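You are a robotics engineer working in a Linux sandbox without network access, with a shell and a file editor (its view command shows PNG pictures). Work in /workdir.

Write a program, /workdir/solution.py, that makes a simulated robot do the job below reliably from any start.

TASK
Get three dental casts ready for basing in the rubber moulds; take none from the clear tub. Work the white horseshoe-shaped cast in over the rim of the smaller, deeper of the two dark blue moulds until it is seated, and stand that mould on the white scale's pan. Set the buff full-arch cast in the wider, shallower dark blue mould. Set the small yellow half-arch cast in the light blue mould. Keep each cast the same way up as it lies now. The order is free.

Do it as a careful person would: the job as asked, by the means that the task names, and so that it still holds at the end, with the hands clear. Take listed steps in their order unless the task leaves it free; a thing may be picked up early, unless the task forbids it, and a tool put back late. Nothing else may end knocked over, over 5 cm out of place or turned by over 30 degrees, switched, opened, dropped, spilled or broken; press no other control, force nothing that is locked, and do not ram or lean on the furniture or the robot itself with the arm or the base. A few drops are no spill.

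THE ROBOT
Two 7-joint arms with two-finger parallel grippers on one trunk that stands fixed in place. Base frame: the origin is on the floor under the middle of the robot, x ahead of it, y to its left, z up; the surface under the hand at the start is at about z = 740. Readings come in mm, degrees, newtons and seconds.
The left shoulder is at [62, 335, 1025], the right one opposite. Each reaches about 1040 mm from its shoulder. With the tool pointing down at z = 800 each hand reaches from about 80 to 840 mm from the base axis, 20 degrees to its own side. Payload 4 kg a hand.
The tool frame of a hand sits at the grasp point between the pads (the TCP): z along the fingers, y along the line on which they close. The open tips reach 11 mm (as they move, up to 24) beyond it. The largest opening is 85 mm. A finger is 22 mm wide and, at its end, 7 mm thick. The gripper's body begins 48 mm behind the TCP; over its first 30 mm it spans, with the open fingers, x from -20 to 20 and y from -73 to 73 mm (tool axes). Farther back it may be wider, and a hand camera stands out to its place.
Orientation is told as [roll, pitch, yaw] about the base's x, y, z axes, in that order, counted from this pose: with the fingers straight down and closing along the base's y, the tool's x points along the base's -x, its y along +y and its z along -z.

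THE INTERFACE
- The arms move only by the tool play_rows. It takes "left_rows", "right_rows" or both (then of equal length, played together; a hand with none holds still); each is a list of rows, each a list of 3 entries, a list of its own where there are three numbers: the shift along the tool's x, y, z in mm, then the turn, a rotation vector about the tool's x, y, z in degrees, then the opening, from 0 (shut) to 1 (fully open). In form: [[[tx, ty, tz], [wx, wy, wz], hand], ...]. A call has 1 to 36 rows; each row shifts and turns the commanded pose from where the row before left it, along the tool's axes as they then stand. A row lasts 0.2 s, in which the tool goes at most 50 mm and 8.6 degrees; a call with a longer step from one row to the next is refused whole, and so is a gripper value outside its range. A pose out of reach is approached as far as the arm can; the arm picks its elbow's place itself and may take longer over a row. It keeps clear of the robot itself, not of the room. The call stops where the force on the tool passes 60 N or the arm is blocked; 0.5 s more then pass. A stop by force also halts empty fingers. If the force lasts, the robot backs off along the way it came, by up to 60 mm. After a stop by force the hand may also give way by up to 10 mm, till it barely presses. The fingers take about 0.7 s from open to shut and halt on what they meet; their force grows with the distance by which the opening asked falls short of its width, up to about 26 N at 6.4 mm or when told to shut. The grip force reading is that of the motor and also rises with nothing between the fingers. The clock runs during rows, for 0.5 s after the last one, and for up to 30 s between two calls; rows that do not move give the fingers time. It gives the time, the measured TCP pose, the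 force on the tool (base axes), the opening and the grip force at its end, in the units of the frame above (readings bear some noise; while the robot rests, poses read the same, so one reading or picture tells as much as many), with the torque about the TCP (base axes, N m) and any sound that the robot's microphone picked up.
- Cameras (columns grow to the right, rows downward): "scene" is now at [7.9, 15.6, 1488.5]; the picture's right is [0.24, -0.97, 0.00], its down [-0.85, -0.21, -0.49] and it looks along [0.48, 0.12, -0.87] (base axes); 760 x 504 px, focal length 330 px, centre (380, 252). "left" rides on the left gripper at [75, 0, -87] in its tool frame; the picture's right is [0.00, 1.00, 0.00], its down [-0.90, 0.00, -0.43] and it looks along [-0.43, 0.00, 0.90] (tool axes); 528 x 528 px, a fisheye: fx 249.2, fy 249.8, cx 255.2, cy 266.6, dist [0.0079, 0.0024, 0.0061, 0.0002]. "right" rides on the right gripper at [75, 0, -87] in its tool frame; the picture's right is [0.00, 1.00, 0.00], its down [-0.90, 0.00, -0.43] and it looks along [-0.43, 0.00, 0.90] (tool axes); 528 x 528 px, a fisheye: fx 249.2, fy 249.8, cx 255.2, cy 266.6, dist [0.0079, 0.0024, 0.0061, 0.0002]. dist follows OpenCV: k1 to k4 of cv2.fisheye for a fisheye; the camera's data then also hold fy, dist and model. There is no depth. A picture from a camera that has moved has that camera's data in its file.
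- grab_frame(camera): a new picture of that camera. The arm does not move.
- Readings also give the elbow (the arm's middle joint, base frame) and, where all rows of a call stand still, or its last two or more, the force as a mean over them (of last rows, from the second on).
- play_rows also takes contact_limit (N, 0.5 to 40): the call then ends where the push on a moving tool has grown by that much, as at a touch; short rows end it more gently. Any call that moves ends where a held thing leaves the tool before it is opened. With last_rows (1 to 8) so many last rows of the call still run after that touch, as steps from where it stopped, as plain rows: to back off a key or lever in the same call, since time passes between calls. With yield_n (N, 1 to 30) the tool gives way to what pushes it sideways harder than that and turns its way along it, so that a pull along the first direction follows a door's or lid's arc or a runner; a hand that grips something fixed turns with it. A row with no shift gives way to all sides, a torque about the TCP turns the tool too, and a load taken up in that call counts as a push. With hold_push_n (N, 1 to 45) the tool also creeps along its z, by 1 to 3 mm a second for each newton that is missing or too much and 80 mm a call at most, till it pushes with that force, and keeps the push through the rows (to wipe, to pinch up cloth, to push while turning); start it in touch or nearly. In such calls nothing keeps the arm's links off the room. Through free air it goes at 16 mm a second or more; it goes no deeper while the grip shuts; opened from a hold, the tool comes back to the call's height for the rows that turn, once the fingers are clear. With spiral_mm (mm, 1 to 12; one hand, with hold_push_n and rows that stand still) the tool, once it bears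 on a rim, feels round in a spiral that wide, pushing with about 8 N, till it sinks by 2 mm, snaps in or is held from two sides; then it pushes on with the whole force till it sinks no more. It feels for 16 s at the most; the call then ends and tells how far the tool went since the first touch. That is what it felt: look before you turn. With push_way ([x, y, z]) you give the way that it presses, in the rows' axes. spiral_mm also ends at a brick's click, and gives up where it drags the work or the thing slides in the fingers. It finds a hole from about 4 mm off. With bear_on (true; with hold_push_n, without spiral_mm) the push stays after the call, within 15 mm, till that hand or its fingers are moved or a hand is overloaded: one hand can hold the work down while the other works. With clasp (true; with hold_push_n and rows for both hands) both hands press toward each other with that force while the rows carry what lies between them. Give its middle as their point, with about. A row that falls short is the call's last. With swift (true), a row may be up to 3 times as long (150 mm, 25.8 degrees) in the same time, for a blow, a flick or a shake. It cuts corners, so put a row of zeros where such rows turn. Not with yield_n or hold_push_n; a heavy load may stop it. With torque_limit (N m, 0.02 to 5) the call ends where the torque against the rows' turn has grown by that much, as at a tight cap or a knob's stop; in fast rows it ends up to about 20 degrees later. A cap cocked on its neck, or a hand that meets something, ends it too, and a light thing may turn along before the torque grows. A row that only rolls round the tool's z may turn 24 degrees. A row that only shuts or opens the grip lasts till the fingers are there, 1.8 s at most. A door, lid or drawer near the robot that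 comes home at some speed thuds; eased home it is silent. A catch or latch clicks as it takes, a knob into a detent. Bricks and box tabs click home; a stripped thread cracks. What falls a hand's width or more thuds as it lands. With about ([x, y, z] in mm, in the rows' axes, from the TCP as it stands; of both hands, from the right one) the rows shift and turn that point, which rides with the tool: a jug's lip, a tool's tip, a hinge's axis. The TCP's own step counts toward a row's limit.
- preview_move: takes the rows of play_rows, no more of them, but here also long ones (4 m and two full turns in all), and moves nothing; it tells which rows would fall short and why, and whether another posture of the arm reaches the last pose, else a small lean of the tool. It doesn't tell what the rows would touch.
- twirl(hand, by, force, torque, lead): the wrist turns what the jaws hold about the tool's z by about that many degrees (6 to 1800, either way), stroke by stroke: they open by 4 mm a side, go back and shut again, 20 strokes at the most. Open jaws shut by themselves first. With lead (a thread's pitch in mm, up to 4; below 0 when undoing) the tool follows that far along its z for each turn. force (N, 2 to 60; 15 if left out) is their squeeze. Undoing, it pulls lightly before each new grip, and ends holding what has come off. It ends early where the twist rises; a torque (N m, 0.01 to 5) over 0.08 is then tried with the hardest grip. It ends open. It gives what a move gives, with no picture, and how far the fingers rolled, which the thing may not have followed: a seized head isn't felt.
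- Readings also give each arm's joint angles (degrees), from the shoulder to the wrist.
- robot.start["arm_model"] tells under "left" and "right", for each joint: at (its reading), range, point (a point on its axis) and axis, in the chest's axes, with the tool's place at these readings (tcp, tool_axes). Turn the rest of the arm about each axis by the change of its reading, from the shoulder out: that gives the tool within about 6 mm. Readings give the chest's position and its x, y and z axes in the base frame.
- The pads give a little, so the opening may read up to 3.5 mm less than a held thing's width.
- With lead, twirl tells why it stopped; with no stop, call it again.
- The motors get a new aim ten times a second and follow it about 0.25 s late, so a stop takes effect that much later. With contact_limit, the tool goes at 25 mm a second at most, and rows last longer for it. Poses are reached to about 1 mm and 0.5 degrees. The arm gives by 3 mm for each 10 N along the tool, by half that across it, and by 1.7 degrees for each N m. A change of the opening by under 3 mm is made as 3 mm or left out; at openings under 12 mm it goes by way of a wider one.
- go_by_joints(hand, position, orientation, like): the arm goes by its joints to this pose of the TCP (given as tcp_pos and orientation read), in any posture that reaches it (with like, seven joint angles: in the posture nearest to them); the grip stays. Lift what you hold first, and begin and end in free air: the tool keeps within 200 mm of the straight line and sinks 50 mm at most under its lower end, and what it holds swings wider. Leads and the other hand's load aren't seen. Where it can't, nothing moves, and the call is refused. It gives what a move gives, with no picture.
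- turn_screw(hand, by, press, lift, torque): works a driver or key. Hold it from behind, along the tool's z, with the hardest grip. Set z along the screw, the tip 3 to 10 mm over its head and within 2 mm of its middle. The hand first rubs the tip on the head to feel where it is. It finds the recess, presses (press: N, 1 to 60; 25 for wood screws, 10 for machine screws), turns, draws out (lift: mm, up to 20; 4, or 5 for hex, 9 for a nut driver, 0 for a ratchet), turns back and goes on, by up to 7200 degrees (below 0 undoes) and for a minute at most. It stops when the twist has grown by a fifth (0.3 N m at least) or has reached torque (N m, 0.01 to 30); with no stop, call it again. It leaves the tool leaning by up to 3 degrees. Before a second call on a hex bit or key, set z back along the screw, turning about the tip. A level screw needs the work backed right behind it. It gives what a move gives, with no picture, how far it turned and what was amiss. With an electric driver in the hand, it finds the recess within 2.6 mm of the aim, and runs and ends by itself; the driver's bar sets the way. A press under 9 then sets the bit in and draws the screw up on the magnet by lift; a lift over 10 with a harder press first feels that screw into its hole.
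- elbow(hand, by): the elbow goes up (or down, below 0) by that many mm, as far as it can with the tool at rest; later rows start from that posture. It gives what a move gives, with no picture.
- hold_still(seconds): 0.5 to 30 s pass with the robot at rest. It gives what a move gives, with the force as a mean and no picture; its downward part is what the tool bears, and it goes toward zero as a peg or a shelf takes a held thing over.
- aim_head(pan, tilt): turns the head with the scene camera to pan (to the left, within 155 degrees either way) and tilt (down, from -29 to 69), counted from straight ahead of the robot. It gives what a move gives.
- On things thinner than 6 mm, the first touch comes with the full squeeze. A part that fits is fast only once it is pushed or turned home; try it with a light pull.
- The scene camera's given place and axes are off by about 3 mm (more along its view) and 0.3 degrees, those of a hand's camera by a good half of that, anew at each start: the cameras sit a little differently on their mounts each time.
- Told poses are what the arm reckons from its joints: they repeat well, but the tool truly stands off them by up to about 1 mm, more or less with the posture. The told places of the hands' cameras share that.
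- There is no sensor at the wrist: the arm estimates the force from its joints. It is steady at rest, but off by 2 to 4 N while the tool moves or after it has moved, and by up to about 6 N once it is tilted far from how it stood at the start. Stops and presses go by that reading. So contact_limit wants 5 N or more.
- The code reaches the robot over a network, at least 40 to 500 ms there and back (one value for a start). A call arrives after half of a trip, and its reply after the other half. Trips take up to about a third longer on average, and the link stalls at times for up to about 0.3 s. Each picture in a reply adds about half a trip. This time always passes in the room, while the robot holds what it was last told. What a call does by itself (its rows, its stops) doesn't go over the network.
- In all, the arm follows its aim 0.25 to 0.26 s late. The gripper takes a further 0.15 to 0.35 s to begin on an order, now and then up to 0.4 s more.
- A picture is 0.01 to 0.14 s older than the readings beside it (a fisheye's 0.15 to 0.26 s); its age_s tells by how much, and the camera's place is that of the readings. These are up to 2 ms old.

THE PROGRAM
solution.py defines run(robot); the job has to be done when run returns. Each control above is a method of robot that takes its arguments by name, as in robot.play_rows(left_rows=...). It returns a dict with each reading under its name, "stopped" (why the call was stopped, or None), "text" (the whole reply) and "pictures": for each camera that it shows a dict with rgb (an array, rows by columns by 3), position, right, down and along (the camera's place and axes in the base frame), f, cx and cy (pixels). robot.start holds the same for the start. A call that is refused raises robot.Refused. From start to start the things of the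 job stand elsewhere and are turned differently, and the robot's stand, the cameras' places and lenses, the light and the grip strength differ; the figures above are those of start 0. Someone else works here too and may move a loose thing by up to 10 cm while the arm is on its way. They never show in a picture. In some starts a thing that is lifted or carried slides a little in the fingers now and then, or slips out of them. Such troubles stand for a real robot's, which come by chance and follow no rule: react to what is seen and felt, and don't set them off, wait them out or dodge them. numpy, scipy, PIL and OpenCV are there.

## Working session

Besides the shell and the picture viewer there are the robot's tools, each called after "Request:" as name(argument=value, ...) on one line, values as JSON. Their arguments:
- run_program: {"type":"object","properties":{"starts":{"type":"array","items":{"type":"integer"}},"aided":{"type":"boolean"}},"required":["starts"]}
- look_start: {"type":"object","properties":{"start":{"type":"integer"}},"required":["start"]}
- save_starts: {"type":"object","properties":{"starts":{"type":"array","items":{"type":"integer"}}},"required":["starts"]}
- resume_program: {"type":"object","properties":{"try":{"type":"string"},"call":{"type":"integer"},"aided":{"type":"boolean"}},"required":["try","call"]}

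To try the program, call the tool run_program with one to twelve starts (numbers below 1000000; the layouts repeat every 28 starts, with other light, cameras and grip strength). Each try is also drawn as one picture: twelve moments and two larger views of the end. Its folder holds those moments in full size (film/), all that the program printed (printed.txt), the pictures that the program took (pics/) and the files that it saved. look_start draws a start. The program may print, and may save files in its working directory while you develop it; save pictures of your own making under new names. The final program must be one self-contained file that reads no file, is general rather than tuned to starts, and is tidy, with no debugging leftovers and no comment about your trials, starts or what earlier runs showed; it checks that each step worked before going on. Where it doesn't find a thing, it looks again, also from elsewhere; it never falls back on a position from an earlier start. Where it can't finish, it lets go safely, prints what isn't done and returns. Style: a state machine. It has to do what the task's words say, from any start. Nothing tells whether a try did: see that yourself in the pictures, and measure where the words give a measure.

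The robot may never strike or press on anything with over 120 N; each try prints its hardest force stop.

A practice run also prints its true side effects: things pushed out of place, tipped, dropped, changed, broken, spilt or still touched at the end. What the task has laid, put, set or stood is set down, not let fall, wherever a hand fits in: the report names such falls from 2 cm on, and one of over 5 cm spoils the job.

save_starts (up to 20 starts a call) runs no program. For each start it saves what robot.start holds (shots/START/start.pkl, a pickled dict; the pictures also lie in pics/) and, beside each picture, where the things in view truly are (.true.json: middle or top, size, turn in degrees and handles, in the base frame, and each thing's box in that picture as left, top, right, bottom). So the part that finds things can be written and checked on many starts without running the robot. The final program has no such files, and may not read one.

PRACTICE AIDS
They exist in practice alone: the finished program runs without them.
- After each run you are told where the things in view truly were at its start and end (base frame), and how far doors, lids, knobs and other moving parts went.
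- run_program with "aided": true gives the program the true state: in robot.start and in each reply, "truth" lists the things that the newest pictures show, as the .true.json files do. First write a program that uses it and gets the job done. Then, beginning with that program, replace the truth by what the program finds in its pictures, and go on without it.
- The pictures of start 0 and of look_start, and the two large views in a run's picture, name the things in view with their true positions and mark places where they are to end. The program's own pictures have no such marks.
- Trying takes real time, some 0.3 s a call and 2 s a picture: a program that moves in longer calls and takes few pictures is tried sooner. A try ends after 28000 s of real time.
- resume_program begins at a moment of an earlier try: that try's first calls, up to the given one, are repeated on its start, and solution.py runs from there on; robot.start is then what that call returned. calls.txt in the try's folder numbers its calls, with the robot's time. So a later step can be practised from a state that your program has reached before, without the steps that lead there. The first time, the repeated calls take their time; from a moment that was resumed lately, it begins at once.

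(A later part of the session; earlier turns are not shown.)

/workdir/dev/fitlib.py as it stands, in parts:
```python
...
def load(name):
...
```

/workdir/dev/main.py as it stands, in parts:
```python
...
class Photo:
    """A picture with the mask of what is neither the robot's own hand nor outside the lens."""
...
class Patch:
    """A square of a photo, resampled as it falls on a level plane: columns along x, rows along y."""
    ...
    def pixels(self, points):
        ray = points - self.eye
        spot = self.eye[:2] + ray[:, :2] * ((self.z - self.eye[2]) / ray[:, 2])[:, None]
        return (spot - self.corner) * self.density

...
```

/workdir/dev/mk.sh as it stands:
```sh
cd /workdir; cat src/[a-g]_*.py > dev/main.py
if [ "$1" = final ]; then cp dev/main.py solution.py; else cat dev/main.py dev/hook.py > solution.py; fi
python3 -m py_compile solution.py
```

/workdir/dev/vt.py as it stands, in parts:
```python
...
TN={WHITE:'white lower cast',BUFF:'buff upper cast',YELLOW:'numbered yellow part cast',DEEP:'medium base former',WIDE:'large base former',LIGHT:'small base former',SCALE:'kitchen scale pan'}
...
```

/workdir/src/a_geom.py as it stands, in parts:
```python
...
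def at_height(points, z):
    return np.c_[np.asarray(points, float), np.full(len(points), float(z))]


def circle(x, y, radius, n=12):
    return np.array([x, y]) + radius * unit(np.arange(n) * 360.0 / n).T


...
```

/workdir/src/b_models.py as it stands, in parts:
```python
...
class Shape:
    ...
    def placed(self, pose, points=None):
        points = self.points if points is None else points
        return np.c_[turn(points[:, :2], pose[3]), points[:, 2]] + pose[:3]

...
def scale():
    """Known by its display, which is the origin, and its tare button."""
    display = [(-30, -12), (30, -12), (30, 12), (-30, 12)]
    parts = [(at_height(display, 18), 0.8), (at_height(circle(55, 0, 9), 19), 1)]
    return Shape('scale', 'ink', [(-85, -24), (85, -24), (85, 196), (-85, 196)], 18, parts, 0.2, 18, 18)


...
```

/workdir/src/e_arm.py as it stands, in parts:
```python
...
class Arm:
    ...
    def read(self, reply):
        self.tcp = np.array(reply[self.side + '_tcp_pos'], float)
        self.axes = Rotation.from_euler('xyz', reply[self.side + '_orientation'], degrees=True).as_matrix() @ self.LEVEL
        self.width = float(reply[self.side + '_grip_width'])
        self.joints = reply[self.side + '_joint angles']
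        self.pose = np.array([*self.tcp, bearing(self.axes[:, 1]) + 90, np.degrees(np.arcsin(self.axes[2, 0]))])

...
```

```bash
cd /workdir && cat src/g_job.py
```

```text
# ---------------------------------------------------------------- the state machine

VIEWPOINTS = {'left': [(470, 270, 950, 0, 0), (680, 330, 930, 0, 20), (730, 90, 930, -20, 25)],
              'right': [(430, -80, 950, 30, 0), (680, -110, 930, 20, 20)]}
VIEW_SHIFTS = [(0, 0, 0, 0, 0), (-45, -50, 0, -25, 0), (-20, 45, -15, 20, 0)]


class Job:
    """Each state is a method that does one step, checks it, and returns the next state."""

    MOST_GRIPS, MOST_SETBACKS, MOST_SURVEYS = 7, 14, 18

    def __init__(self, robot):
        self.robot = robot
        self.arms = [Arm(robot, 'left'), Arm(robot, 'right')]
        self.room = Room()
        self.count = Counter()
        self.checked = set()    # things seen in their seats from close by
        self.dropped = set()    # things given up on
        self.changed = False    # whether anything was handled since the last survey
        self.task = self.move = self.arm = self.grip = self.taken_at = None

    def run(self):
        state = self.start
        while state:
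            try:
                state = state()
            except (Setback, self.robot.Refused) as trouble:
                print('Setback:', trouble)
                self.count['setbacks'] += 1
                state = self.recover if self.count['setbacks'] <= self.MOST_SETBACKS + 3 else self.report

    # -- helpers

    def done(self, task):
        return task.thing in self.checked and self.room.in_place(task)

    def travel(self, goal):
        held = (self.grip.thing,) if self.grip else ()
        self.arm.go(*route(self.arm, goal, self.room.terrain(*held), self.grip), step=30 if held else 42)

    def use(self, arm):
        """Makes this the working arm; the other one rests out of its way."""
        if self.arm not in (None, arm):
            self.travel(self.arm.rest)
            if self.arm.contorted():
                self.arm.home()
        self.arm = arm

    def check_load(self):
        if self.arm.width < 0.5 * self.grip.hold.width:
            raise Setback(f'the {self.grip.thing.name} is not in the hand')

    def measure_load(self, photo):
        """Updates where the thing sits in the fingers."""
        self.check_load()
        grip = self.grip
        pose, score = locate(grip.thing, [photo], grip.thing_at(self.arm.pose), 14, 35, 1.5, free_height=True)
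        if score < grip.thing.least_score:
            raise Setback(f'the {grip.thing.name} does not sit well in the hand')
        grip.local = relative(self.arm.pose, pose)
        return photo.without(grip.thing.placed(pose))

    # -- states

    def start(self):
        for arm in reversed(self.arms):
            arm.home()
        return self.survey

    def survey(self):
        """Photographs the bench with all three cameras, each time from a little elsewhere."""
        self.use(None)
        shift = np.array(VIEW_SHIFTS[self.count['surveys'] % len(VIEW_SHIFTS)], float)
        self.count['surveys'] += 1
        self.robot.aim_head(pan=8.0, tilt=52.0)
        photos = [Photo(self.robot.grab_frame(camera='scene')['pictures']['scene']), self.arms[0].photo()]
        for arm in self.arms:
            self.arm = arm
            for viewpoint in VIEWPOINTS[arm.side]:
                arm.go(viewpoint + shift)
                photos.append(arm.photo())
            arm.go(arm.rest)
        self.arm = None
        self.room.study(photos)
        self.changed = False
        return self.choose

    def choose(self):
        """Picks the next open task and plans a move for it."""
        waiting = [task for task in TASKS if not self.done(task) and task.thing not in self.dropped]
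        for task in waiting:
            if not {task.thing, task.target} <= set(self.room.poses):
                continue
            if task.thing is DEEP and any(other.target is DEEP for other in waiting):
                continue
            self.task = task
            if self.room.in_place(task):
                return self.verify
            self.move = plan(self.room, self.arms, task)
            if self.move and self.count[task.thing] < self.MOST_GRIPS:
                return self.approach
            self.dropped.add(task.thing)
            return self.choose
        if waiting and not self.changed:
            self.count['searches'] += 1
        look_again = self.changed or (waiting and self.count['searches'] <= 4)
        return self.survey if look_again and self.count['surveys'] < self.MOST_SURVEYS else self.finish

    def approach(self):
        """Hovers over the thing and measures it, till the hand stands where the plan wants it."""
        for _ in range(6):
            grip = self.move.grip
            self.use(grip.arm)
            self.arm.set_opening(grip.hold.opening)
            expected = self.room.poses[grip.thing]
            self.travel(raised(grip.hand_for(expected), HOVER))
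            if not self.room.spot(grip.thing, self.arm.photo()):
                self.room.ruled_out.append((grip.thing, expected))
                raise Setback(f'the {grip.thing.name} is not where it was seen')
            offset = relative(expected, self.room.poses[grip.thing])
            if np.hypot(*offset[:2]) < 8 and abs(offset[3]) < 8:
                return self.grasp
            if self.room.in_place(self.task):
                return self.verify
            self.move = plan(self.room, self.arms, self.task, self.arm)
            if not self.move:
                break
        raise Setback('found no steady way to the next grip')

    def grasp(self):
        grip, arm = self.move.grip, self.arm
        hand = grip.hand_for(self.room.poses[grip.thing])
        self.count[self.task.thing] += 1
        self.changed = True
        arm.go(raised(hand, HOVER), raised(hand, grip.thing.height - grip.hold.low + 6), step=15)
        if arm.feel(hand, 9) > 3.5:
            arm.go(raised(hand, HOVER), step=15)
            return self.approach if self.count[self.task.thing] < self.MOST_GRIPS else self.choose
        arm.set_opening(0)
        if abs(arm.width - grip.hold.width) > 12:
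            arm.set_opening(grip.hold.opening)
            arm.go(raised(hand, HOVER), step=15)
            return self.approach if self.count[self.task.thing] < self.MOST_GRIPS else self.choose
        self.grip, self.taken_at = grip, hand
        self.checked.discard(grip.thing)
        arm.go(raised(hand, HOVER), step=12)
        self.check_load()
        return self.carry

    def carry(self):
        """Brings the load next to its target, measures both in one photo, and lines them up."""
        grip, arm, target = self.grip, self.arm, self.move.target
        for _ in range(5):
            over = raised(grip.hand_for(self.move.seat), HOVER - (target.floor if target in MOULDS else 0))
            if target is None:
                self.travel(over)
                self.measure_load(arm.photo())
                return self.lower
            expected = self.room.poses[target]
            self.travel(self.lookout(over, expected))
            if not self.room.spot(target, self.measure_load(arm.photo())):
                self.travel(self.lookout(raised(over, 60), expected))
                if not self.room.spot(target, self.measure_load(arm.photo())):
                    raise Setback(f'the {target.name} is not where it was seen')
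            seats = [(seat, cost + abs(wrap(seat[3] - self.move.seat[3])) / 10)
                     for seat, cost in seats_of(self.task, self.room.poses[target])]
            self.move = best_seat(grip, target, seats, self.room.terrain(grip.thing, target), 80.0)
            if not self.move.grip:
                break
            if gap(expected, self.room.poses[target]) < 20:
                return self.lower
        raise Setback(f'this grip cannot set the {grip.thing.name} in place')

    def lookout(self, over, target_pose):
        """A pose from which the camera sees the target past the load."""
        terrain = self.room.terrain(self.grip.thing)
        options = []
        for back, lift in itertools.product((65, 35, 0), (0, 25, 50)):
            pose = raised(over, lift)
            pose[:2] = target_pose[:2] - back * unit(over[3])
            cost = (65 - back) / 12 + lift / 12 + self.arm.strain(pose) / 2 + terrain.clash(self.grip.points(pose))
            options.append((cost, pose))
        return min(options, key=lambda option: option[0])[1]

    def lower(self):
        """Sets the load down by touch and lets go."""
        grip, arm, target, seat = self.grip, self.arm, self.move.target, self.move.seat
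        clear = 8.0 + (target.height - target.floor if target else 0)
        self.travel(raised(grip.hand_for(seat), max(clear, 30)))
        if target in MOULDS:
            expected = self.room.poses[target]
            pose, score = locate(target, [self.measure_load(arm.photo())], expected, 12, 15, 1.5)
            if score < 0.8 * target.least_score or gap(pose, expected) > 5:
                return self.again(f'the {target.name} does not stay in place')
        fall = grip.fall(target)
        hand = raised(grip.hand_for(seat), fall)
        arm.go(raised(grip.hand_for(seat), max(clear, 20)), raised(hand, max(clear - fall, 10) - 3), step=10)
        short = arm.feel(raised(hand, -5 if fall == 0 else 0), 7) - (5 if fall == 0 else 0)
        self.check_load()
        if short > 5.5:
            arm.go(raised(grip.hand_for(seat), HOVER), step=12)
            return self.again(f'the {grip.thing.name} meets something before its seat')
        self.let_go(seat)
        if target is None:
            self.room.spot(grip.thing, arm.photo())
            return self.choose
        return self.verify

    def again(self, why):
        self.count['aims', self.grip] += 1
        if self.count['aims', self.grip] > 3:
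            raise Setback(why)
        return self.carry

    def let_go(self, pose):
        grip, self.grip = self.grip, None
        self.arm.set_opening(self.arm.width + 8)
        self.room.shift(grip.thing, pose)
        self.arm.go(raised(self.arm.pose, HOVER), step=10)

    def verify(self):
        """Looks from close by whether the thing sits in its seat."""
        task, room = self.task, self.room
        if self.arm is None or gap(self.arm.pose, room.poses[task.thing]) > 60:
            self.stand_over(task.thing)
        photo = self.arm.photo()
        if task.target is not SCALE and not room.spot(task.target, photo) or not room.spot(task.thing, photo):
            raise Setback(f'the {task.thing.name} is not seen where it was set')
        if not room.in_place(task):
            return self.choose
        if task.thing is WHITE:
            return self.press
        self.checked.add(task.thing)
        return self.choose

    def stand_over(self, thing):
        pose, terrain = self.room.poses[thing], self.room.terrain()
        options = []
        for arm, heading, tilt in itertools.product(self.arms, range(-90, 91, 30), TILTS):
            hand = np.array([*pose[:2], pose[2] + 80, heading, tilt])
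            options.append((tilt / 20 + arm.strain(hand) + terrain.clash(hand_at(hand, arm.opening)), arm, hand))
        _, arm, hand = min(options, key=lambda option: option[0])
        self.use(arm)
        self.travel(hand)

    def press(self):
        """Presses the white cast home with the finger tips, on both rows of molars and on the front teeth."""
        room, seated = self.room, True
        terrain = room.terrain(DEEP)
        self.changed = True
        for hold in PRESSES:
            seat = seats_of(self.task, room.poses[DEEP])[0][0]
            grips = [Grip(arm, WHITE, hold, flip, tilt) for arm in self.arms for flip in (0, 180) for tilt in TILTS]
            grip = min(grips, key=lambda grip: grip.tilt / 10 + 5 * (grip.arm is not self.arm)
                       + abs(wrap(grip.hand_for(seat)[3] - self.arm.pose[3])) / 180
                       + standing_cost(grip.arm, grip.hand_for(seat), hold.opening, terrain, np.inf))
            hand = grip.hand_for(seat)
            self.use(grip.arm)
            self.arm.set_opening(hold.opening)
            self.travel(raised(hand, 22))
            for force in (10, 25):
                proud = self.arm.feel(raised(hand, -8), force) - 8
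                if proud < 2.5:
                    break
            seated = seated and -5 < proud < 2.5
            self.arm.go(raised(hand, 22), step=10)
        self.arm.go(raised(hand, HOVER), step=15)
        if not seated:
            self.count[WHITE] += 2
            if self.count[WHITE] >= self.MOST_GRIPS:
                self.dropped.add(WHITE)
            raise Setback('the white cast is not seated')
        self.checked.add(WHITE)
        return self.choose

    def recover(self):
        """Sets down whatever is held, lifts the hand clear, and starts over from a new look at the bench."""
        arm, grip = self.arm, self.grip
        self.changed = True
        if grip and arm.width > 0.5 * grip.hold.width:
            if self.taken_at is not None:
                spot, self.taken_at = self.taken_at, None
                self.travel(raised(spot, HOVER))
            arm.feel(raised(arm.pose, BENCH - 12 - grip.thing_at(arm.pose)[2]), 7)
            self.let_go(grip.thing_at(arm.pose))
        elif arm:
            self.grip = None
            arm.play(arm.rows([raised(arm.pose, max(BENCH + 90 - arm.tcp[2], 0))], 15))
        if arm and (arm.contorted() or arm.strain(arm.pose) == np.inf or self.room.clutter is None):
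            safe = raised(arm.pose, max(950 - arm.tcp[2], 0))
            safe[0] = min(safe[0], 620)
            arm.play(arm.rows([raised(arm.pose, 40), safe], 30))
            arm.home()
            self.arm = None
        return self.survey if self.count['setbacks'] <= self.MOST_SETBACKS else self.finish

    def finish(self):
        self.use(None)
        return self.report

    def report(self):
        undone = [task for task in TASKS if not self.done(task)]
        for task in undone:
            print(f'Not done: the {task.thing.name} is not set in place on the {task.target.name}.')
        if not undone:
            print('Done: the three casts are in their moulds, and the deep mould stands on the scale.')


def run(robot):
    Job(robot).run()
```

```bash
cd /workdir && sed -i "s/18, parts, 0.2, 18, 18)/18, parts, 0.28, 18, 18)/" src/b_models.py && sh dev/mk.sh && ls runs | tail -5
```

```text
008_start25
009_start13
009_start25
009_start26
009_start3
```

Request:
run_program(starts=[0,2], aided=true)

```text
start 0: the program ran to its end; ended at 342 s after 172 calls; force stops 0; side effects: none; picture: runs/010_start0/film.png
truly, at the start (base frame, mm): white lower cast middle [528.0, 259.0, 752.0], turned -88.0 degrees; medium base former middle [535.0, 158.0, 754.0], turned 111.0 degrees; kitchen scale pan top [558.0, -200.0, 758.0], turned -90.0 degrees; buff upper cast middle [623.0, 306.0, 754.0], turned -78.0 degrees; large base former middle [735.0, -20.0, 750.0], turned 105.0 degrees; numbered yellow part cast middle [418.0, 309.0, 751.0], turned -46.0 degrees; small base former middle [372.0, 29.0, 756.0], turned 99.0 degrees; blue impression tray middle [601.0, 472.0, 782.0], turned 139.0 degrees; white cast scrap middle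 [542.0, 456.0, 767.0], turned -66.0 degrees; yellow cast scrap middle [591.0, 495.0, 784.0], turned -157.0 degrees; yellow cast scrap middle [577.0, 446.0, 774.0], turned -121.0 degrees; yellow cast scrap middle [595.0, 424.0, 778.0], turned -130.0 degrees; yellow cast scrap middle [572.0, 494.0, 772.0], turned -146.0 degrees; buff cast scrap middle [573.0, 467.0, 765.0], turned -144.0 degrees; clear tub middle [603.0, 466.0, 774.0], turned -147.0 degrees; green putty bite block middle [567.0, 482.0, 754.0], turned -147.0 degrees
truly, at the end (base frame, mm): white lower cast middle [347.0, -199.0, 755.0], turned 90.0 degrees; medium base former middle [349.0, -199.0, 754.0], turned 88.0 degrees; kitchen scale pan top [558.0, -200.0, 758.0], turned -90.0 degrees; buff upper cast middle [733.0, -20.0, 758.0], turned -169.0 degrees; large base former middle [735.0, -20.0, 750.0], turned 105.0 degrees; numbered yellow part cast middle [368.0, 23.0, 755.0], turned 169.0 degrees; small base former middle [369.0, 30.0, 756.0], turned 98.0 degrees; hollow printed model middle [406.0, 393.0, 754.0], turned -90.0 degrees; printed arch model middle [438.0, 512.0, 751.0], turned -90.0 degrees; white cast scrap middle [542.0, 456.0, 767.0], turned -66.0 degrees; collet ring middle [438.0, 644.0, 753.0], turned to 0.0 degrees (shut 0.0, open 60.0); handpiece middle [434.0, 648.0, 753.0], turned 53.0 degrees; yellow cast scrap middle [572.0, 494.0, 772.0], turned -146.0 degrees; yellow cast scrap middle [577.0, 446.0, 774.0], turned -121.0 degrees; yellow cast scrap middle [591.0, 495.0, 784.0], turned -157.0 degrees; buff cast scrap middle [573.0, 467.0, 765.0], turned -144.0 degrees
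truly, parts that move: collet ring turns from 0 (shut) to 60 (open) degrees: 0 at the start, 0 to 0 on the way, 0 at the end; kitchen scale tare button slides from 0 (shut) to 2 (open) mm: -0 at the start, -0 to -0 on the way, -0 at the end
Setback: the deep mould is not seen where it was set
Not done: the buff cast is not set in place on the wide mould.
Not done: the white cast is not set in place on the deep mould.
Not done: the deep mould is not set in place on the scale.

start 2: the program ran to its end; ended at 258 s after 130 calls; force stops 0; side effects: none; picture: runs/010_start2/film.png
truly, at the start (base frame, mm): white lower cast middle [457.0, 288.0, 752.0], turned 8.0 degrees; medium base former middle [589.0, 180.0, 754.0], turned -97.0 degrees; kitchen scale pan top [558.0, -150.0, 758.0], turned -90.0 degrees; buff upper cast middle [716.0, 255.0, 754.0], turned 154.0 degrees; large base former middle [541.0, 68.0, 750.0], turned -178.0 degrees; numbered yellow part cast middle [346.0, 244.0, 751.0], turned 175.0 degrees; small base former middle [355.0, 57.0, 756.0], turned 30.0 degrees; yellow cast scrap middle [595.0, 474.0, 778.0], turned -130.0 degrees; blue impression tray middle [601.0, 521.0, 782.0], turned 139.0 degrees; yellow cast scrap middle [578.0, 495.0, 774.0], turned -121.0 degrees; white cast scrap middle [542.0, 506.0, 767.0], turned -66.0 degrees; yellow cast scrap middle [591.0, 544.0, 784.0], turned -157.0 degrees; buff cast scrap middle [574.0, 517.0, 765.0], turned -144.0 degrees; yellow upper cast middle [585.0, 483.0, 757.0], turned 33.0 degrees; yellow cast scrap middle [572.0, 544.0, 772.0], turned -146.0 degrees; clear tub middle [604.0, 515.0, 774.0], turned -148.0 degrees
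truly, at the end (base frame, mm): white lower cast middle [558.0, -153.0, 773.0], turned 93.0 degrees; medium base former middle [560.0, -152.0, 772.0], turned 93.0 degrees; kitchen scale pan top [558.0, -150.0, 758.0], turned -90.0 degrees; buff upper cast middle [542.0, 61.0, 758.0], turned 9.0 degrees; large base former middle [541.0, 68.0, 750.0], turned -178.0 degrees; numbered yellow part cast middle [353.0, 56.0, 755.0], turned 101.0 degrees; small base former middle [354.0, 58.0, 756.0], turned 30.0 degrees; hollow printed model middle [406.0, 443.0, 754.0], turned -90.0 degrees; printed arch model middle [438.0, 562.0, 751.0], turned -90.0 degrees; white cast scrap middle [542.0, 506.0, 767.0], turned -66.0 degrees; yellow cast scrap middle [578.0, 495.0, 774.0], turned -121.0 degrees; yellow cast scrap middle [572.0, 544.0, 772.0], turned -146.0 degrees; buff cast scrap middle [574.0, 517.0, 765.0], turned -144.0 degrees; blue impression tray middle [601.0, 521.0, 782.0], turned 139.0 degrees; yellow cast scrap middle [595.0, 474.0, 778.0], turned -130.0 degrees; yellow cast scrap middle [591.0, 544.0, 784.0], turned -157.0 degrees
truly, parts that move: kitchen scale tare button slides from 0 (shut) to 2 (open) mm: -0 at the start, -0 to -0 on the way, -0 at the end; collet ring turns from 0 (shut) to 60 (open) degrees: 0 at the start, 0 to 0 on the way, 0 at the end
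Setback: the left arm was stopped: stopped in row 5 (left hand): the held thing left the tool; the commanded pose is now the measured one
Done: the three casts are in their moulds, and the deep mould stands on the scale.
```

```bash
cd /workdir && cat runs/010_start0/log.txt; echo ------; cat runs/010_start2/log.txt
```

```text
survey 2 t 15
    study whit:2 buff:3 yell:3 deep:2 wide:3 ligh:2 scal:3 tub [614.0, 478.0]
    plan yellow cast yellow cast: left tilt 0 dir 0 cost 2.3 -> light blue mould [376.0, 25.0, 746.0, 169.0] cpu 0.0
approach 17 t 37
    see 20 yellow cast  [415.5, 310.4, 740.0, -47.2] 0.54 err [-2.5, 1.4, 0.0, -1.2] tilt 0
grasp 20 t 50 w 52.4 j [-1, 28, -4, 121, 4, 30, -51]
    feel 9 left 0.07
carry 24 t 57 w 32.5 j [-2, 28, -6, 121, 6, 30, -51]
    see 26 yellow cast HAND [388.7, 95.8, 786.5, 168.9] 0.5 err [2.7, 0.8, 2.5, -2.1] tilt 0
    see 26 light blue mould  [373.7, 29.0, 740.0, 99.0] 0.57 err [1.7, 0.0, 0.0, -0.0] tilt 0
lower 26 t 62
    see 28 yellow cast HAND [375.7, 26.3, 778.6, 168.0] 0.51 err [3.7, 1.3, 0.6, -2.0] tilt 0
    see 28 light blue mould  [374.0, 29.6, 740.0, 98.2] 0.69 err [2.0, 0.6, 0.0, -0.8] tilt 0
    feel 7 left -0.43
verify 32 t 72 w 41.2 j [16, 42, -44, 104, 38, 49, 23]
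    see 33 light blue mould  [371.6, 29.5, 740.0, 97.9] 0.69 err [2.6, -0.5, 0.0, -0.1] tilt 0
    see 33 yellow cast  [369.9, 22.9, 746.0, 169.1] 0.62 err [1.9, -0.1, 2.0, 0.1] tilt 0
    plan buff cast buff cast: left tilt 18 dir 22 cost 3.0 -> wide mould [736.0, -21.0, 746.0, -166.0] cpu 0.0
approach 33 t 72
    see 36 buff cast  [622.2, 308.1, 740.0, -76.9] 0.57 err [-0.8, 2.1, 0.0, 1.1] tilt 0
grasp 36 t 79 w 76.4 j [9, 40, 1, 97, 23, 31, -61]
    feel 9 left 0.75
carry 40 t 86 w 51.1 j [10, 40, 2, 97, 22, 32, -62]
    route clash 1.43 via [600.2, 136.2, 839.6, -9.2, 18.0] goal [716.8, 7.7, 819.8, -53.7, 18.0]
    see 42 buff cast HAND [718.9, 3.4, 785.7, -166.1] 0.6 err [1.9, 2.4, 1.7, 0.9] tilt 0
    see 42 wide mould  [737.0, -18.8, 740.0, 103.9] 0.65 err [2.0, 1.2, 0.0, -1.1] tilt 0
lower 42 t 90
    see 44 buff cast HAND [735.9, -19.2, 775.0, -165.5] 0.62 err [2.9, 1.8, 2.0, 1.5] tilt 0
    see 44 wide mould  [737.1, -18.7, 740.0, 103.3] 0.65 err [2.1, 1.3, 0.0, -1.7] tilt 0
    feel 7 left -0.99
verify 48 t 99 w 59.3 j [12, 67, -37, 45, 29, 59, 18]
    see 49 wide mould  [737.4, -18.1, 740.0, 104.6] 0.63 err [2.4, 1.9, 0.0, -0.4] tilt 0
    see 49 buff cast  [734.8, -17.7, 746.0, -166.1] 0.4 err [1.8, 2.3, 2.0, 2.9] tilt 0
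    plan white cast white cast: left tilt 0 dir 0 cost 2.6 -> deep mould [535.0, 157.0, 743.0, 110.0] cpu 0.0
approach 49 t 99
    see 52 white cast  [526.8, 261.4, 740.0, -88.5] 0.48 err [-1.2, 2.4, 0.0, -0.5] tilt 0
grasp 52 t 104 w 80.0 j [-6, 42, -23, 96, 21, 47, -28]
    feel 9 left 0.2
carry 56 t 111 w 61.2 j [-7, 42, -23, 96, 21, 47, -28]
    see 58 white cast HAND [608.4, 181.1, 786.7, 110.2] 0.26 err [1.4, -1.9, 2.7, -0.8] tilt 0
    see 58 deep mould  [535.8, 155.9, 740.0, 110.3] 0.58 err [0.8, -2.1, 0.0, -0.7] tilt 0
lower 58 t 117
    see 60 white cast HAND [531.3, 153.9, 777.6, 108.0] 0.35 err [-1.7, -3.1, 4.6, -2.0] tilt 0
    see 60 deep mould  [536.0, 155.7, 740.0, 110.4] 0.41 err [1.0, -2.3, 0.0, -0.6] tilt 0
    feel 7 left -1.0
verify 64 t 126 w 69.9 j [-12, 55, -61, 92, 52, 65, 97]
    see 65 deep mould  [536.7, 155.9, 740.0, 109.9] 0.65 err [1.7, -2.1, 0.0, -1.1] tilt 0
    see 65 white cast  [532.1, 157.8, 743.0, 124.9] 0.28 err [0.1, 0.8, 0.0, 11.9] tilt 0
press 65 t 126
    feel 10 left 7.59
    feel 10 left 9.01
    plan deep mould deep mould: right tilt 0 dir 90 cost 0.5 -> scale [561.0, -201.0, 758.0, 90.0] cpu 0.0
approach 74 t 146
    see 78 deep mould  [535.5, 160.7, 740.0, 110.6] 0.66 err [0.5, 2.7, 0.0, -0.4] tilt 0
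grasp 78 t 155 w 85.1 j [39, 66, -21, 42, 20, 75, 57]
    feel 9 left -0.23
carry 82 t 163 w 74.5 j [40, 66, -20, 41, 20, 75, 57]
    see 84 deep mould HAND [457.0, -266.9, 798.9, 90.7] 0.73 err [2.0, 1.1, -1.1, 0.7] tilt 1
    see 84 scale  [455.3, -198.5, 740.0, 89.8] 0.45 err [1.3, 1.5, 0.0, 179.8] tilt None
lower 84 t 167
    feel 7 left -0.33
verify 89 t 176 w 82.8 j [9, 25, -20, 127, 16, 30, 48]
    see 90 deep mould  [346.5, -189.5, 758.0, 126.4] 0.29 err [-2.5, 9.5, 18.0, 38.4] tilt 0
  !! Setback('the deep mould is not seen where it was set')
recover 90 t 176 w 82.8 j [9, 25, -20, 127, 16, 30, 48]
survey 91 t 177
    study whit:none buff:none yell:none deep:3 wide:3 ligh:3 scal:4 tub [618.0, 480.0]
survey 107 t 203
    study whit:none buff:none yell:2 deep:3 wide:3 ligh:4 scal:3 tub [618.0, 472.0]
    plan yellow cast yellow cast: left tilt 0 dir 0 cost 69.5 -> light blue mould [375.0, 27.0, 746.0, 167.0] cpu 0.4
approach 122 t 234
    see 125 yellow cast  [369.7, 22.5, 746.0, 169.5] 0.63 err [1.7, -0.5, 2.0, 0.5] tilt 0
verify 125 t 251 w 52.1 j [22, 40, -36, 105, 32, 45, 37]
    see 126 light blue mould  [371.8, 29.5, 740.0, 97.7] 0.68 err [2.8, -0.5, 0.0, -0.3] tilt 0
    see 126 yellow cast  [370.3, 23.0, 746.0, 169.5] 0.62 err [2.3, -0.0, 2.0, 0.5] tilt 0
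survey 126 t 251
    study whit:none buff:none yell:2 deep:3 wide:4 ligh:3 scal:3 tub [614.0, 478.0]
survey 142 t 278
    study whit:none buff:none yell:2 deep:3 wide:3 ligh:3 scal:3 tub [826.0, 594.0]
survey 157 t 309
    study whit:none buff:none yell:3 deep:3 wide:2 ligh:4 scal:2 tub [618.0, 472.0]
finish 172 t 342
------
survey 2 t 16
    study whit:1 buff:1 yell:3 deep:1 wide:1 ligh:1 scal:1 tub [614.0, 532.0]
    plan yellow cast yellow cast: right tilt 0 dir 0 cost 0.9 -> light blue mould [351.0, 55.0, 746.0, 100.0] cpu 0.0
approach 17 t 38
    see 20 yellow cast  [344.9, 244.6, 740.0, 175.9] 0.6 err [-1.1, 0.6, 0.0, 0.9] tilt 0
grasp 20 t 54 w 52.5 j [57, 59, -17, 56, 16, 67, 13]
    feel 9 left 0.27
carry 24 t 62 w 32.5 j [56, 59, -17, 56, 16, 67, 14]
    see 26 yellow cast HAND [293.1, 49.2, 783.5, 102.9] 0.53 err [0.1, 1.2, 3.5, 1.9] tilt 5
    see 26 light blue mould  [355.2, 58.7, 740.0, 30.8] 0.73 err [0.2, 1.7, 0.0, 0.8] tilt 0
lower 26 t 65
    see 28 yellow cast HAND [350.8, 56.2, 779.5, 98.8] 0.57 err [-1.2, 2.2, 1.5, 0.8] tilt 5
    see 28 light blue mould  [355.3, 58.5, 740.0, 30.3] 0.71 err [0.3, 1.5, 0.0, 0.3] tilt 0
    feel 7 left 0.27
verify 32 t 74 w 40.3 j [54, 38, 2, 97, -1, 45, -43]
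    see 33 light blue mould  [355.2, 59.3, 740.0, 30.1] 0.73 err [1.2, 1.3, 0.0, 0.1] tilt 0
    see 33 yellow cast  [352.6, 57.7, 746.0, 100.6] 0.49 err [-0.4, 1.7, 2.0, -0.4] tilt 0
    plan buff cast buff cast: left tilt 10 dir 5 cost 0.8 -> wide mould [541.0, 63.0, 746.0, 12.0] cpu 0.0
approach 33 t 74
    see 37 buff cast  [714.2, 254.1, 740.0, 154.5] 0.54 err [-1.8, -0.9, 0.0, 0.5] tilt 0
grasp 37 t 85 w 76.3 j [11, 59, 0, 53, 11, 67, -84]
    feel 9 left 0.2
   STOP 41 stopped in row 5 (left hand): the held thing left the tool; the commanded pose is now the 
  !! Setback('the left arm was stopped: stopped in row 5 (left hand): the held thing left the tool; the commanded pose is now the measured one')
recover 41 t 92 w 0.0 j [11, 59, 1, 53, 10, 67, -85]
survey 42 t 93
    study whit:1 buff:2 yell:none deep:1 wide:1 ligh:0 scal:2 tub [618.0, 536.0]
    plan buff cast buff cast: left tilt 10 dir 5 cost 0.8 -> wide mould [540.0, 65.0, 746.0, 11.0] cpu 0.0
approach 58 t 119
    see 61 buff cast  [718.9, 263.8, 740.0, 145.1] 0.54 err [-2.1, -0.2, 0.0, 0.1] tilt 0
grasp 61 t 135 w 76.8 j [11, 58, 3, 55, 7, 64, -73]
    feel 9 left -0.2
carry 65 t 142 w 53.9 j [11, 58, 3, 55, 9, 64, -73]
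    see 67 buff cast HAND [524.5, 134.0, 785.8, 10.4] 0.46 err [0.5, 2.0, 2.8, 0.4] tilt 3
    see 67 wide mould  [542.2, 68.8, 740.0, -179.3] 0.61 err [1.2, 0.8, 0.0, -1.3] tilt 0
lower 67 t 147
    see 69 buff cast HAND [541.5, 65.8, 774.5, 11.3] 0.53 err [0.5, 2.8, 1.5, 1.3] tilt 3
    see 69 wide mould  [542.1, 69.2, 740.0, -178.3] 0.64 err [1.1, 1.2, 0.0, -0.3] tilt 0
    feel 7 left 0.51
verify 73 t 156 w 61.5 j [2, 49, -41, 88, 32, 48, 23]
    see 74 wide mould  [542.2, 69.0, 740.0, -178.6] 0.61 err [1.2, 1.0, 0.0, -0.6] tilt 0
    see 74 buff cast  [543.6, 62.2, 746.0, 8.4] 0.5 err [1.6, 1.2, 2.0, -0.6] tilt 0
    plan white cast white cast: left tilt 0 dir 0 cost 1.9 -> deep mould [591.0, 181.0, 743.0, -97.0] cpu 0.0
approach 74 t 156
    see 77 white cast  [456.0, 285.4, 740.0, 7.1] 0.46 err [-1.0, -2.6, 0.0, -0.9] tilt 0
grasp 77 t 165 w 80.9 j [6, 31, 3, 114, -3, 35, -98]
    feel 9 left 0.1
carry 81 t 172 w 61.2 j [6, 31, 2, 114, -2, 35, -100]
    see 83 white cast HAND [514.3, 190.9, 786.6, -97.9] 0.19 err [-0.7, 0.9, 2.6, -0.9] tilt 0
    see 83 deep mould  [589.3, 180.8, 740.0, -97.3] 0.63 err [0.3, 0.8, 0.0, -0.3] tilt 0
lower 83 t 176
    see 85 white cast HAND [593.3, 180.6, 777.7, -96.8] 0.33 err [1.3, 1.6, 4.7, -0.8] tilt 0
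    see 85 deep mould  [588.6, 181.7, 740.0, -97.2] 0.43 err [-0.4, 1.7, 0.0, -0.2] tilt 0
    feel 7 left -0.6
verify 89 t 185 w 69.9 j [2, 49, -26, 78, 22, 58, -25]
    see 90 deep mould  [588.6, 181.2, 740.0, -97.3] 0.65 err [-1.4, 1.2, 0.0, -0.3] tilt 0
    see 90 white cast  [591.3, 180.6, 743.0, -97.3] 0.42 err [-1.7, 1.6, 0.0, -0.3] tilt 0
press 90 t 185
    feel 10 left 7.69
    feel 10 left 8.91
    plan deep mould deep mould: left tilt 0 dir 90 cost 0.1 -> scale [558.0, -147.0, 758.0, 91.0] cpu 0.0
approach 99 t 201
    see 102 deep mould  [588.9, 176.6, 740.0, -97.8] 0.57 err [-1.1, -3.4, 0.0, -0.8] tilt 0
grasp 102 t 208 w 85.3 j [15, 46, -1, 82, 0, 52, -98]
    feel 9 left -0.33
carry 106 t 215 w 74.5 j [16, 46, 0, 82, 0, 51, -98]
    see 108 deep mould HAND [452.0, -83.8, 806.9, 86.9] 0.45 err [-1.0, 2.2, -5.1, -3.1] tilt 3
    see 108 scale  [454.9, -150.1, 740.0, -90.3] 0.62 err [0.9, -0.1, 0.0, -0.3] tilt None
lower 108 t 221
    feel 7 left 0.37
verify 113 t 230 w 82.9 j [35, 71, -38, 34, 36, 82, 31]
    see 114 deep mould  [561.0, -150.2, 758.0, 92.3] 0.58 err [1.0, 1.8, 0.0, -0.7] tilt 0
survey 114 t 230
    study whit:1 buff:2 yell:6 deep:1 wide:1 ligh:1 scal:2 tub [840.0, 638.0]
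finish 130 t 258
```

View /workdir/runs/010_start0/film.png

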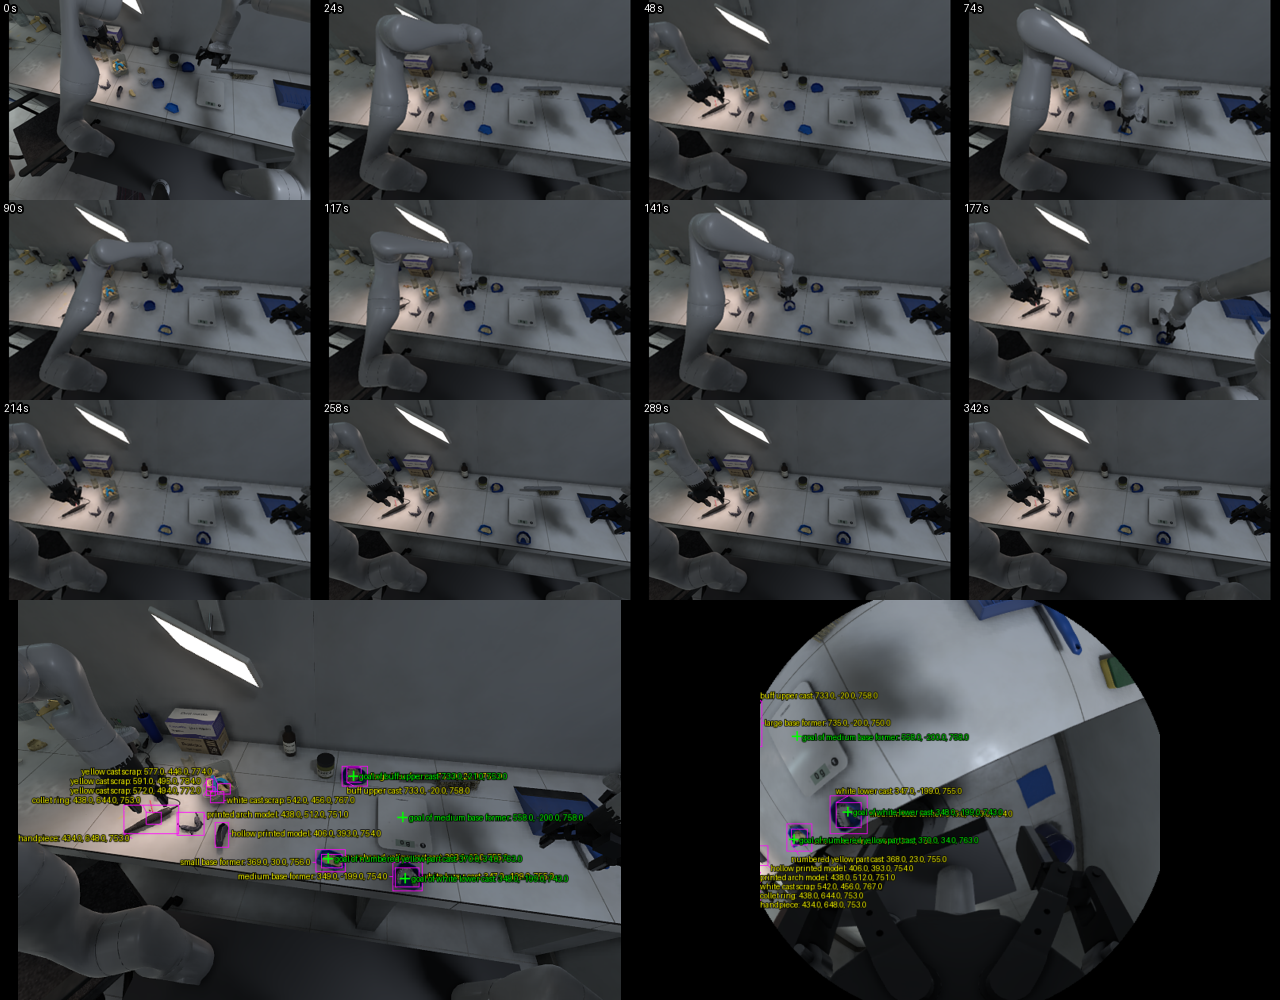

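```bash
cd /workdir && sed -n '28,33p;44,48p;60,64p' runs/010_start0/calls.txt | cut -c1-260; echo; sed -n '37,43p' runs/010_start2/calls.txt | cut -c1-300; ls runs/010_start2 runs/010_start2/pics | head -80 | tr '\n' ' '
```

```text
28 64.9 s grab_frame
29 66.2 s play_rows
30 68.2 s play_rows
31 69.7 s play_rows
32 71.5 s play_rows
33 71.6 s grab_frame
44 92.3 s grab_frame
45 93.7 s play_rows
46 95.3 s play_rows
47 96.8 s play_rows
48 98.6 s play_rows
60 119.5 s grab_frame
61 120.9 s play_rows
62 122.3 s play_rows
63 123.8 s play_rows
64 125.6 s play_rows

37 84.8 s grab_frame
38 86.5 s play_rows
39 88.3 s play_rows
40 90.5 s play_rows
41 92.5 s play_rows
42 93.4 s play_rows
43 97.3 s play_rows
runs/010_start2: calls.txt film film.png log.pkl log.txt pics printed.txt solution.py  runs/010_start2/pics: 000_left.json 000_left.png 000_right.json 000_right.png 000_scene.json 000_scene.png 006_scene.json 006_scene.png 007_left.json 007_left.png 009_left.json 009_left.png 011_left.json 011_left.png 014_left.json 014_left.png 018_right.json 018_right.png 021_right.json 021_right.png 027_right.json 027_right.png 035_right.json 035_right.png 037_right.json 037_right.png 043_right.json 043_right.png 049_left.json 049_left.png 059_scene.json 059_scene.png 060_left.json 060_left.png 062_left.json 062_left.png 064_left.json 064_left.png 067_left.json 067_left.png 071_right.json 071_right.png 073_right.json 073_right.png 079_left.json 079_left.png 087_left.json 087_left.png 089_left.json 089_left.png 095_left.json 095_left.png 099_left.json 099_left.png 106_left.json 106_left.png 108_left.json 108_left.png 113_left.json 113_left.png 128_left.json 128_left.png 135_left.json 135_left.png 141_left.json 141_left.png 145_scene.json 145_scene.png 146_left.json 
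```

View /workdir/runs/010_start2/film.png

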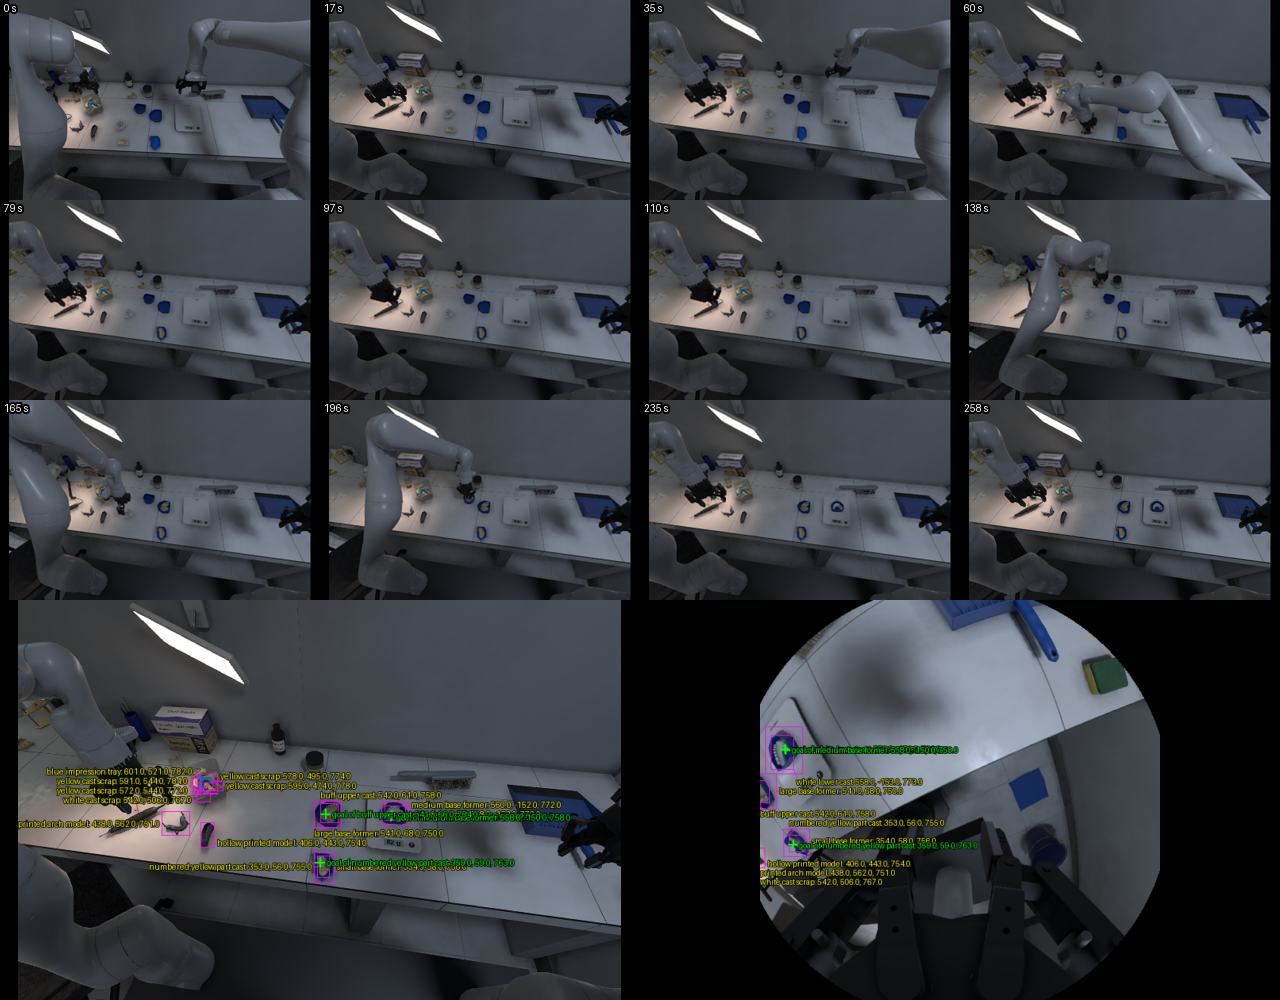

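```bash
cd /workdir && cat dev/pics.py dev/vt.py; python3 - <<'E'
import json
t=json.load(open('/workdir/shots/0/pics/000_scene.true.json'))
for x in t if isinstance(t,list) else t['things']:
    if 'cast' in x['name'] and 'scrap' not in x['name'] or 'former' in x['name'] or 'goal' in x['name']: print(x)
E
```

```text
import sys,glob,cv2,numpy as np
run=sys.argv[1]; fs=sorted(f for f in glob.glob(f'runs/{run}/pics/*.png') if 'scene' not in f and '/000_' not in f)
idx=eval('np.r_['+sys.argv[2]+']') if len(sys.argv)>2 else range(len(fs))
x0,y0,w=(map(int,sys.argv[3].split(',')) if len(sys.argv)>3 else (125,150,260))
S=int(sys.argv[4]) if len(sys.argv)>4 else 390; cols=1560//S
ims=[]
for i in idx:
    if i>=len(fs): break
    im=cv2.imread(fs[i])[y0:y0+w,x0:x0+w]; im=(255*(im/255.)**0.75).astype(np.uint8)
    im=cv2.resize(im,(S,S),interpolation=cv2.INTER_CUBIC); cv2.putText(im,'%d '%i+fs[i].split('/')[-1],(5,15),0,0.5,(0,255,255),1); ims.append(im)
while len(ims)>cols and len(ims)%cols: ims.append(ims[0]*0)
cv2.imwrite('view/a.png',np.vstack([np.hstack(ims[i:i+cols]) for i in range(0,len(ims),cols)])); print(len(fs))
import sys,pickle,glob,time,types; sys.path.insert(0,'dev')
exec(''.join(open(f).read() for f in ['src/a_geom.py','src/b_models.py','src/c_vision.py','src/d_bench.py']))
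def fakearm(p,w=85):
    z=0.9*p['along']-0.43*p['down']; z/=np.linalg.norm(z); y=np.array(p['right']); x=np.cross(y,z)
    A=np.c_[x,y,z]; return types.SimpleNamespace(tcp=p['position']-A@[75,0,-87],axes=A,width=w)
CAL={'004_start16left':(-1.4,1.3,-1),'004_start12left':(2,.2,-1.8),'004_start12right':(2.9,.8,1.2),'004_start1left':(.3,-.3,.8),'004_start1right':(2.5,1.8,.8)}
def close(name,cal=True):
    import fitlib; out=[]
    for n,p,pose in fitlib.load(name):
        ph=Photo(p,fakearm(p)); 
        if cal:
            c=CAL[n]; h=-p['down'].copy(); h[2]=0; h/=np.linalg.norm(h); off=c[0]*h+c[1]*np.array([-h[1],h[0],0])+[0,0,c[2]]
            p=dict(p,position=p['position']-off); ph.pic=p; ph.eye=p['position']
        out.append((n,ph,pose))
    return out
def survey(f):
    D=pickle.load(open(f,'rb')); T={}
    for d in D:
        for t in d['truth']: T[t['name']]=t
    P=[Photo(d['pic'],None if d['cam']=='scene' else types.SimpleNamespace(tcp=d['tcp'],axes=d['axes'],width=85)) for d in D]
    return P,T
TN={WHITE:'white lower cast',BUFF:'buff upper cast',YELLOW:'numbered yellow part cast',DEEP:'medium base former',WIDE:'large base former',LIGHT:'small base former',SCALE:'kitchen scale pan'}
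def tpose(T,sh):
    t=T[TN[sh]]
    return np.array([*(np.array(t['top'][:2])+turn([0,-104],t['yaw'])),740,t['yaw']]) if sh is SCALE else np.array([*t['centre'][:2],t['foot_top_z'][0],t['yaw']],float)
{'name': 'white lower cast', 'centre': [528.0, 259.0, 752.0], 'size': [70.0, 57.0, 24.0], 'yaw': -88.0, 'tilt': 0, 'foot_top_z': [740.0, 764.0], 'box': [329, 196, 354, 215]}
{'name': 'medium base former', 'centre': [535.0, 158.0, 754.0], 'size': [82.0, 75.0, 28.0], 'yaw': 111.0, 'tilt': 0, 'foot_top_z': [740.0, 768.0], 'box': [361, 196, 391, 224]}
{'name': 'buff upper cast', 'centre': [623.0, 306.0, 754.0], 'size': [63.0, 60.0, 28.0], 'yaw': -78.0, 'tilt': 0, 'foot_top_z': [740.0, 768.0], 'box': [324, 168, 344, 187]}
{'name': 'large base former', 'centre': [735.0, -20.0, 750.0], 'size': [96.0, 88.0, 20.0], 'yaw': 105.0, 'tilt': 0, 'foot_top_z': [740.0, 760.0], 'box': [434, 155, 468, 182]}
{'name': 'numbered yellow part cast', 'centre': [418.0, 309.0, 751.0], 'size': [36.0, 65.0, 22.0], 'yaw': -46.0, 'tilt': 0, 'foot_top_z': [740.0, 762.0], 'box': [302, 225, 320, 244]}
{'name': 'small base former', 'centre': [372.0, 29.0, 756.0], 'size': [90.0, 68.0, 33.0], 'yaw': 99.0, 'tilt': 0, 'foot_top_z': [740.0, 773.0], 'box': [392, 259, 429, 286]}
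```

```bash
cd /workdir && cat > dev/fits.py <<'E'
import sys,pickle; exec(open('dev/vt.py').read())
# usage: fits.py RUN idxexpr [half]  -> top-down patches of logged fits with outlines
L=[l for l in pickle.load(open('runs/%s/log.pkl'%sys.argv[1],'rb')) if l[0]=='fit']
SH={s.name:s for s in TN}
idx=eval('np.r_['+sys.argv[2]+']'); half=int(sys.argv[3]) if len(sys.argv)>3 else 65
ims=[]
for i in idx:
    if i>=len(L): break
    _,n,pic,cl,g,p,s,t,fh=L[i]; sh=SH[n]; ph=Photo(pic); ph.clear=(np.unpackbits(cl)[:ph.clear.size].reshape(ph.clear.shape)*255).astype(np.uint8)
    pa=Patch(ph,p,p[2]+0.6*sh.height,half,155/half); im=(255*(pa.rgb/255)**0.7).astype(np.uint8)[...,::-1].copy()
    im[pa.clear==0]//=2
    pts=pa.pixels(sh.placed(p,at_height(sh.outline,sh.rim or 7)))
    for q in pts: cv2.circle(im,tuple(q.round().astype(int).tolist()),1,(0,0,255),-1)
    im=cv2.resize(im[::-1],(310,310)); cv2.putText(im,'%d %s %.2f%s'%(i,n[:10],s,' H' if fh else ''),(3,14),0,0.5,(0,255,255),1); ims.append(im)
while len(ims)>5 and len(ims)%5: ims.append(ims[0]*0)
cv2.imwrite('view/a.png',np.vstack([np.hstack(ims[i:i+5]) for i in range(0,len(ims),5)])); print(len(L))
E
python3 dev/fits.py 010_start0 1,3,4,6,8,10,11,13,15,17,18,20,21,22,23
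```

```text
28
```

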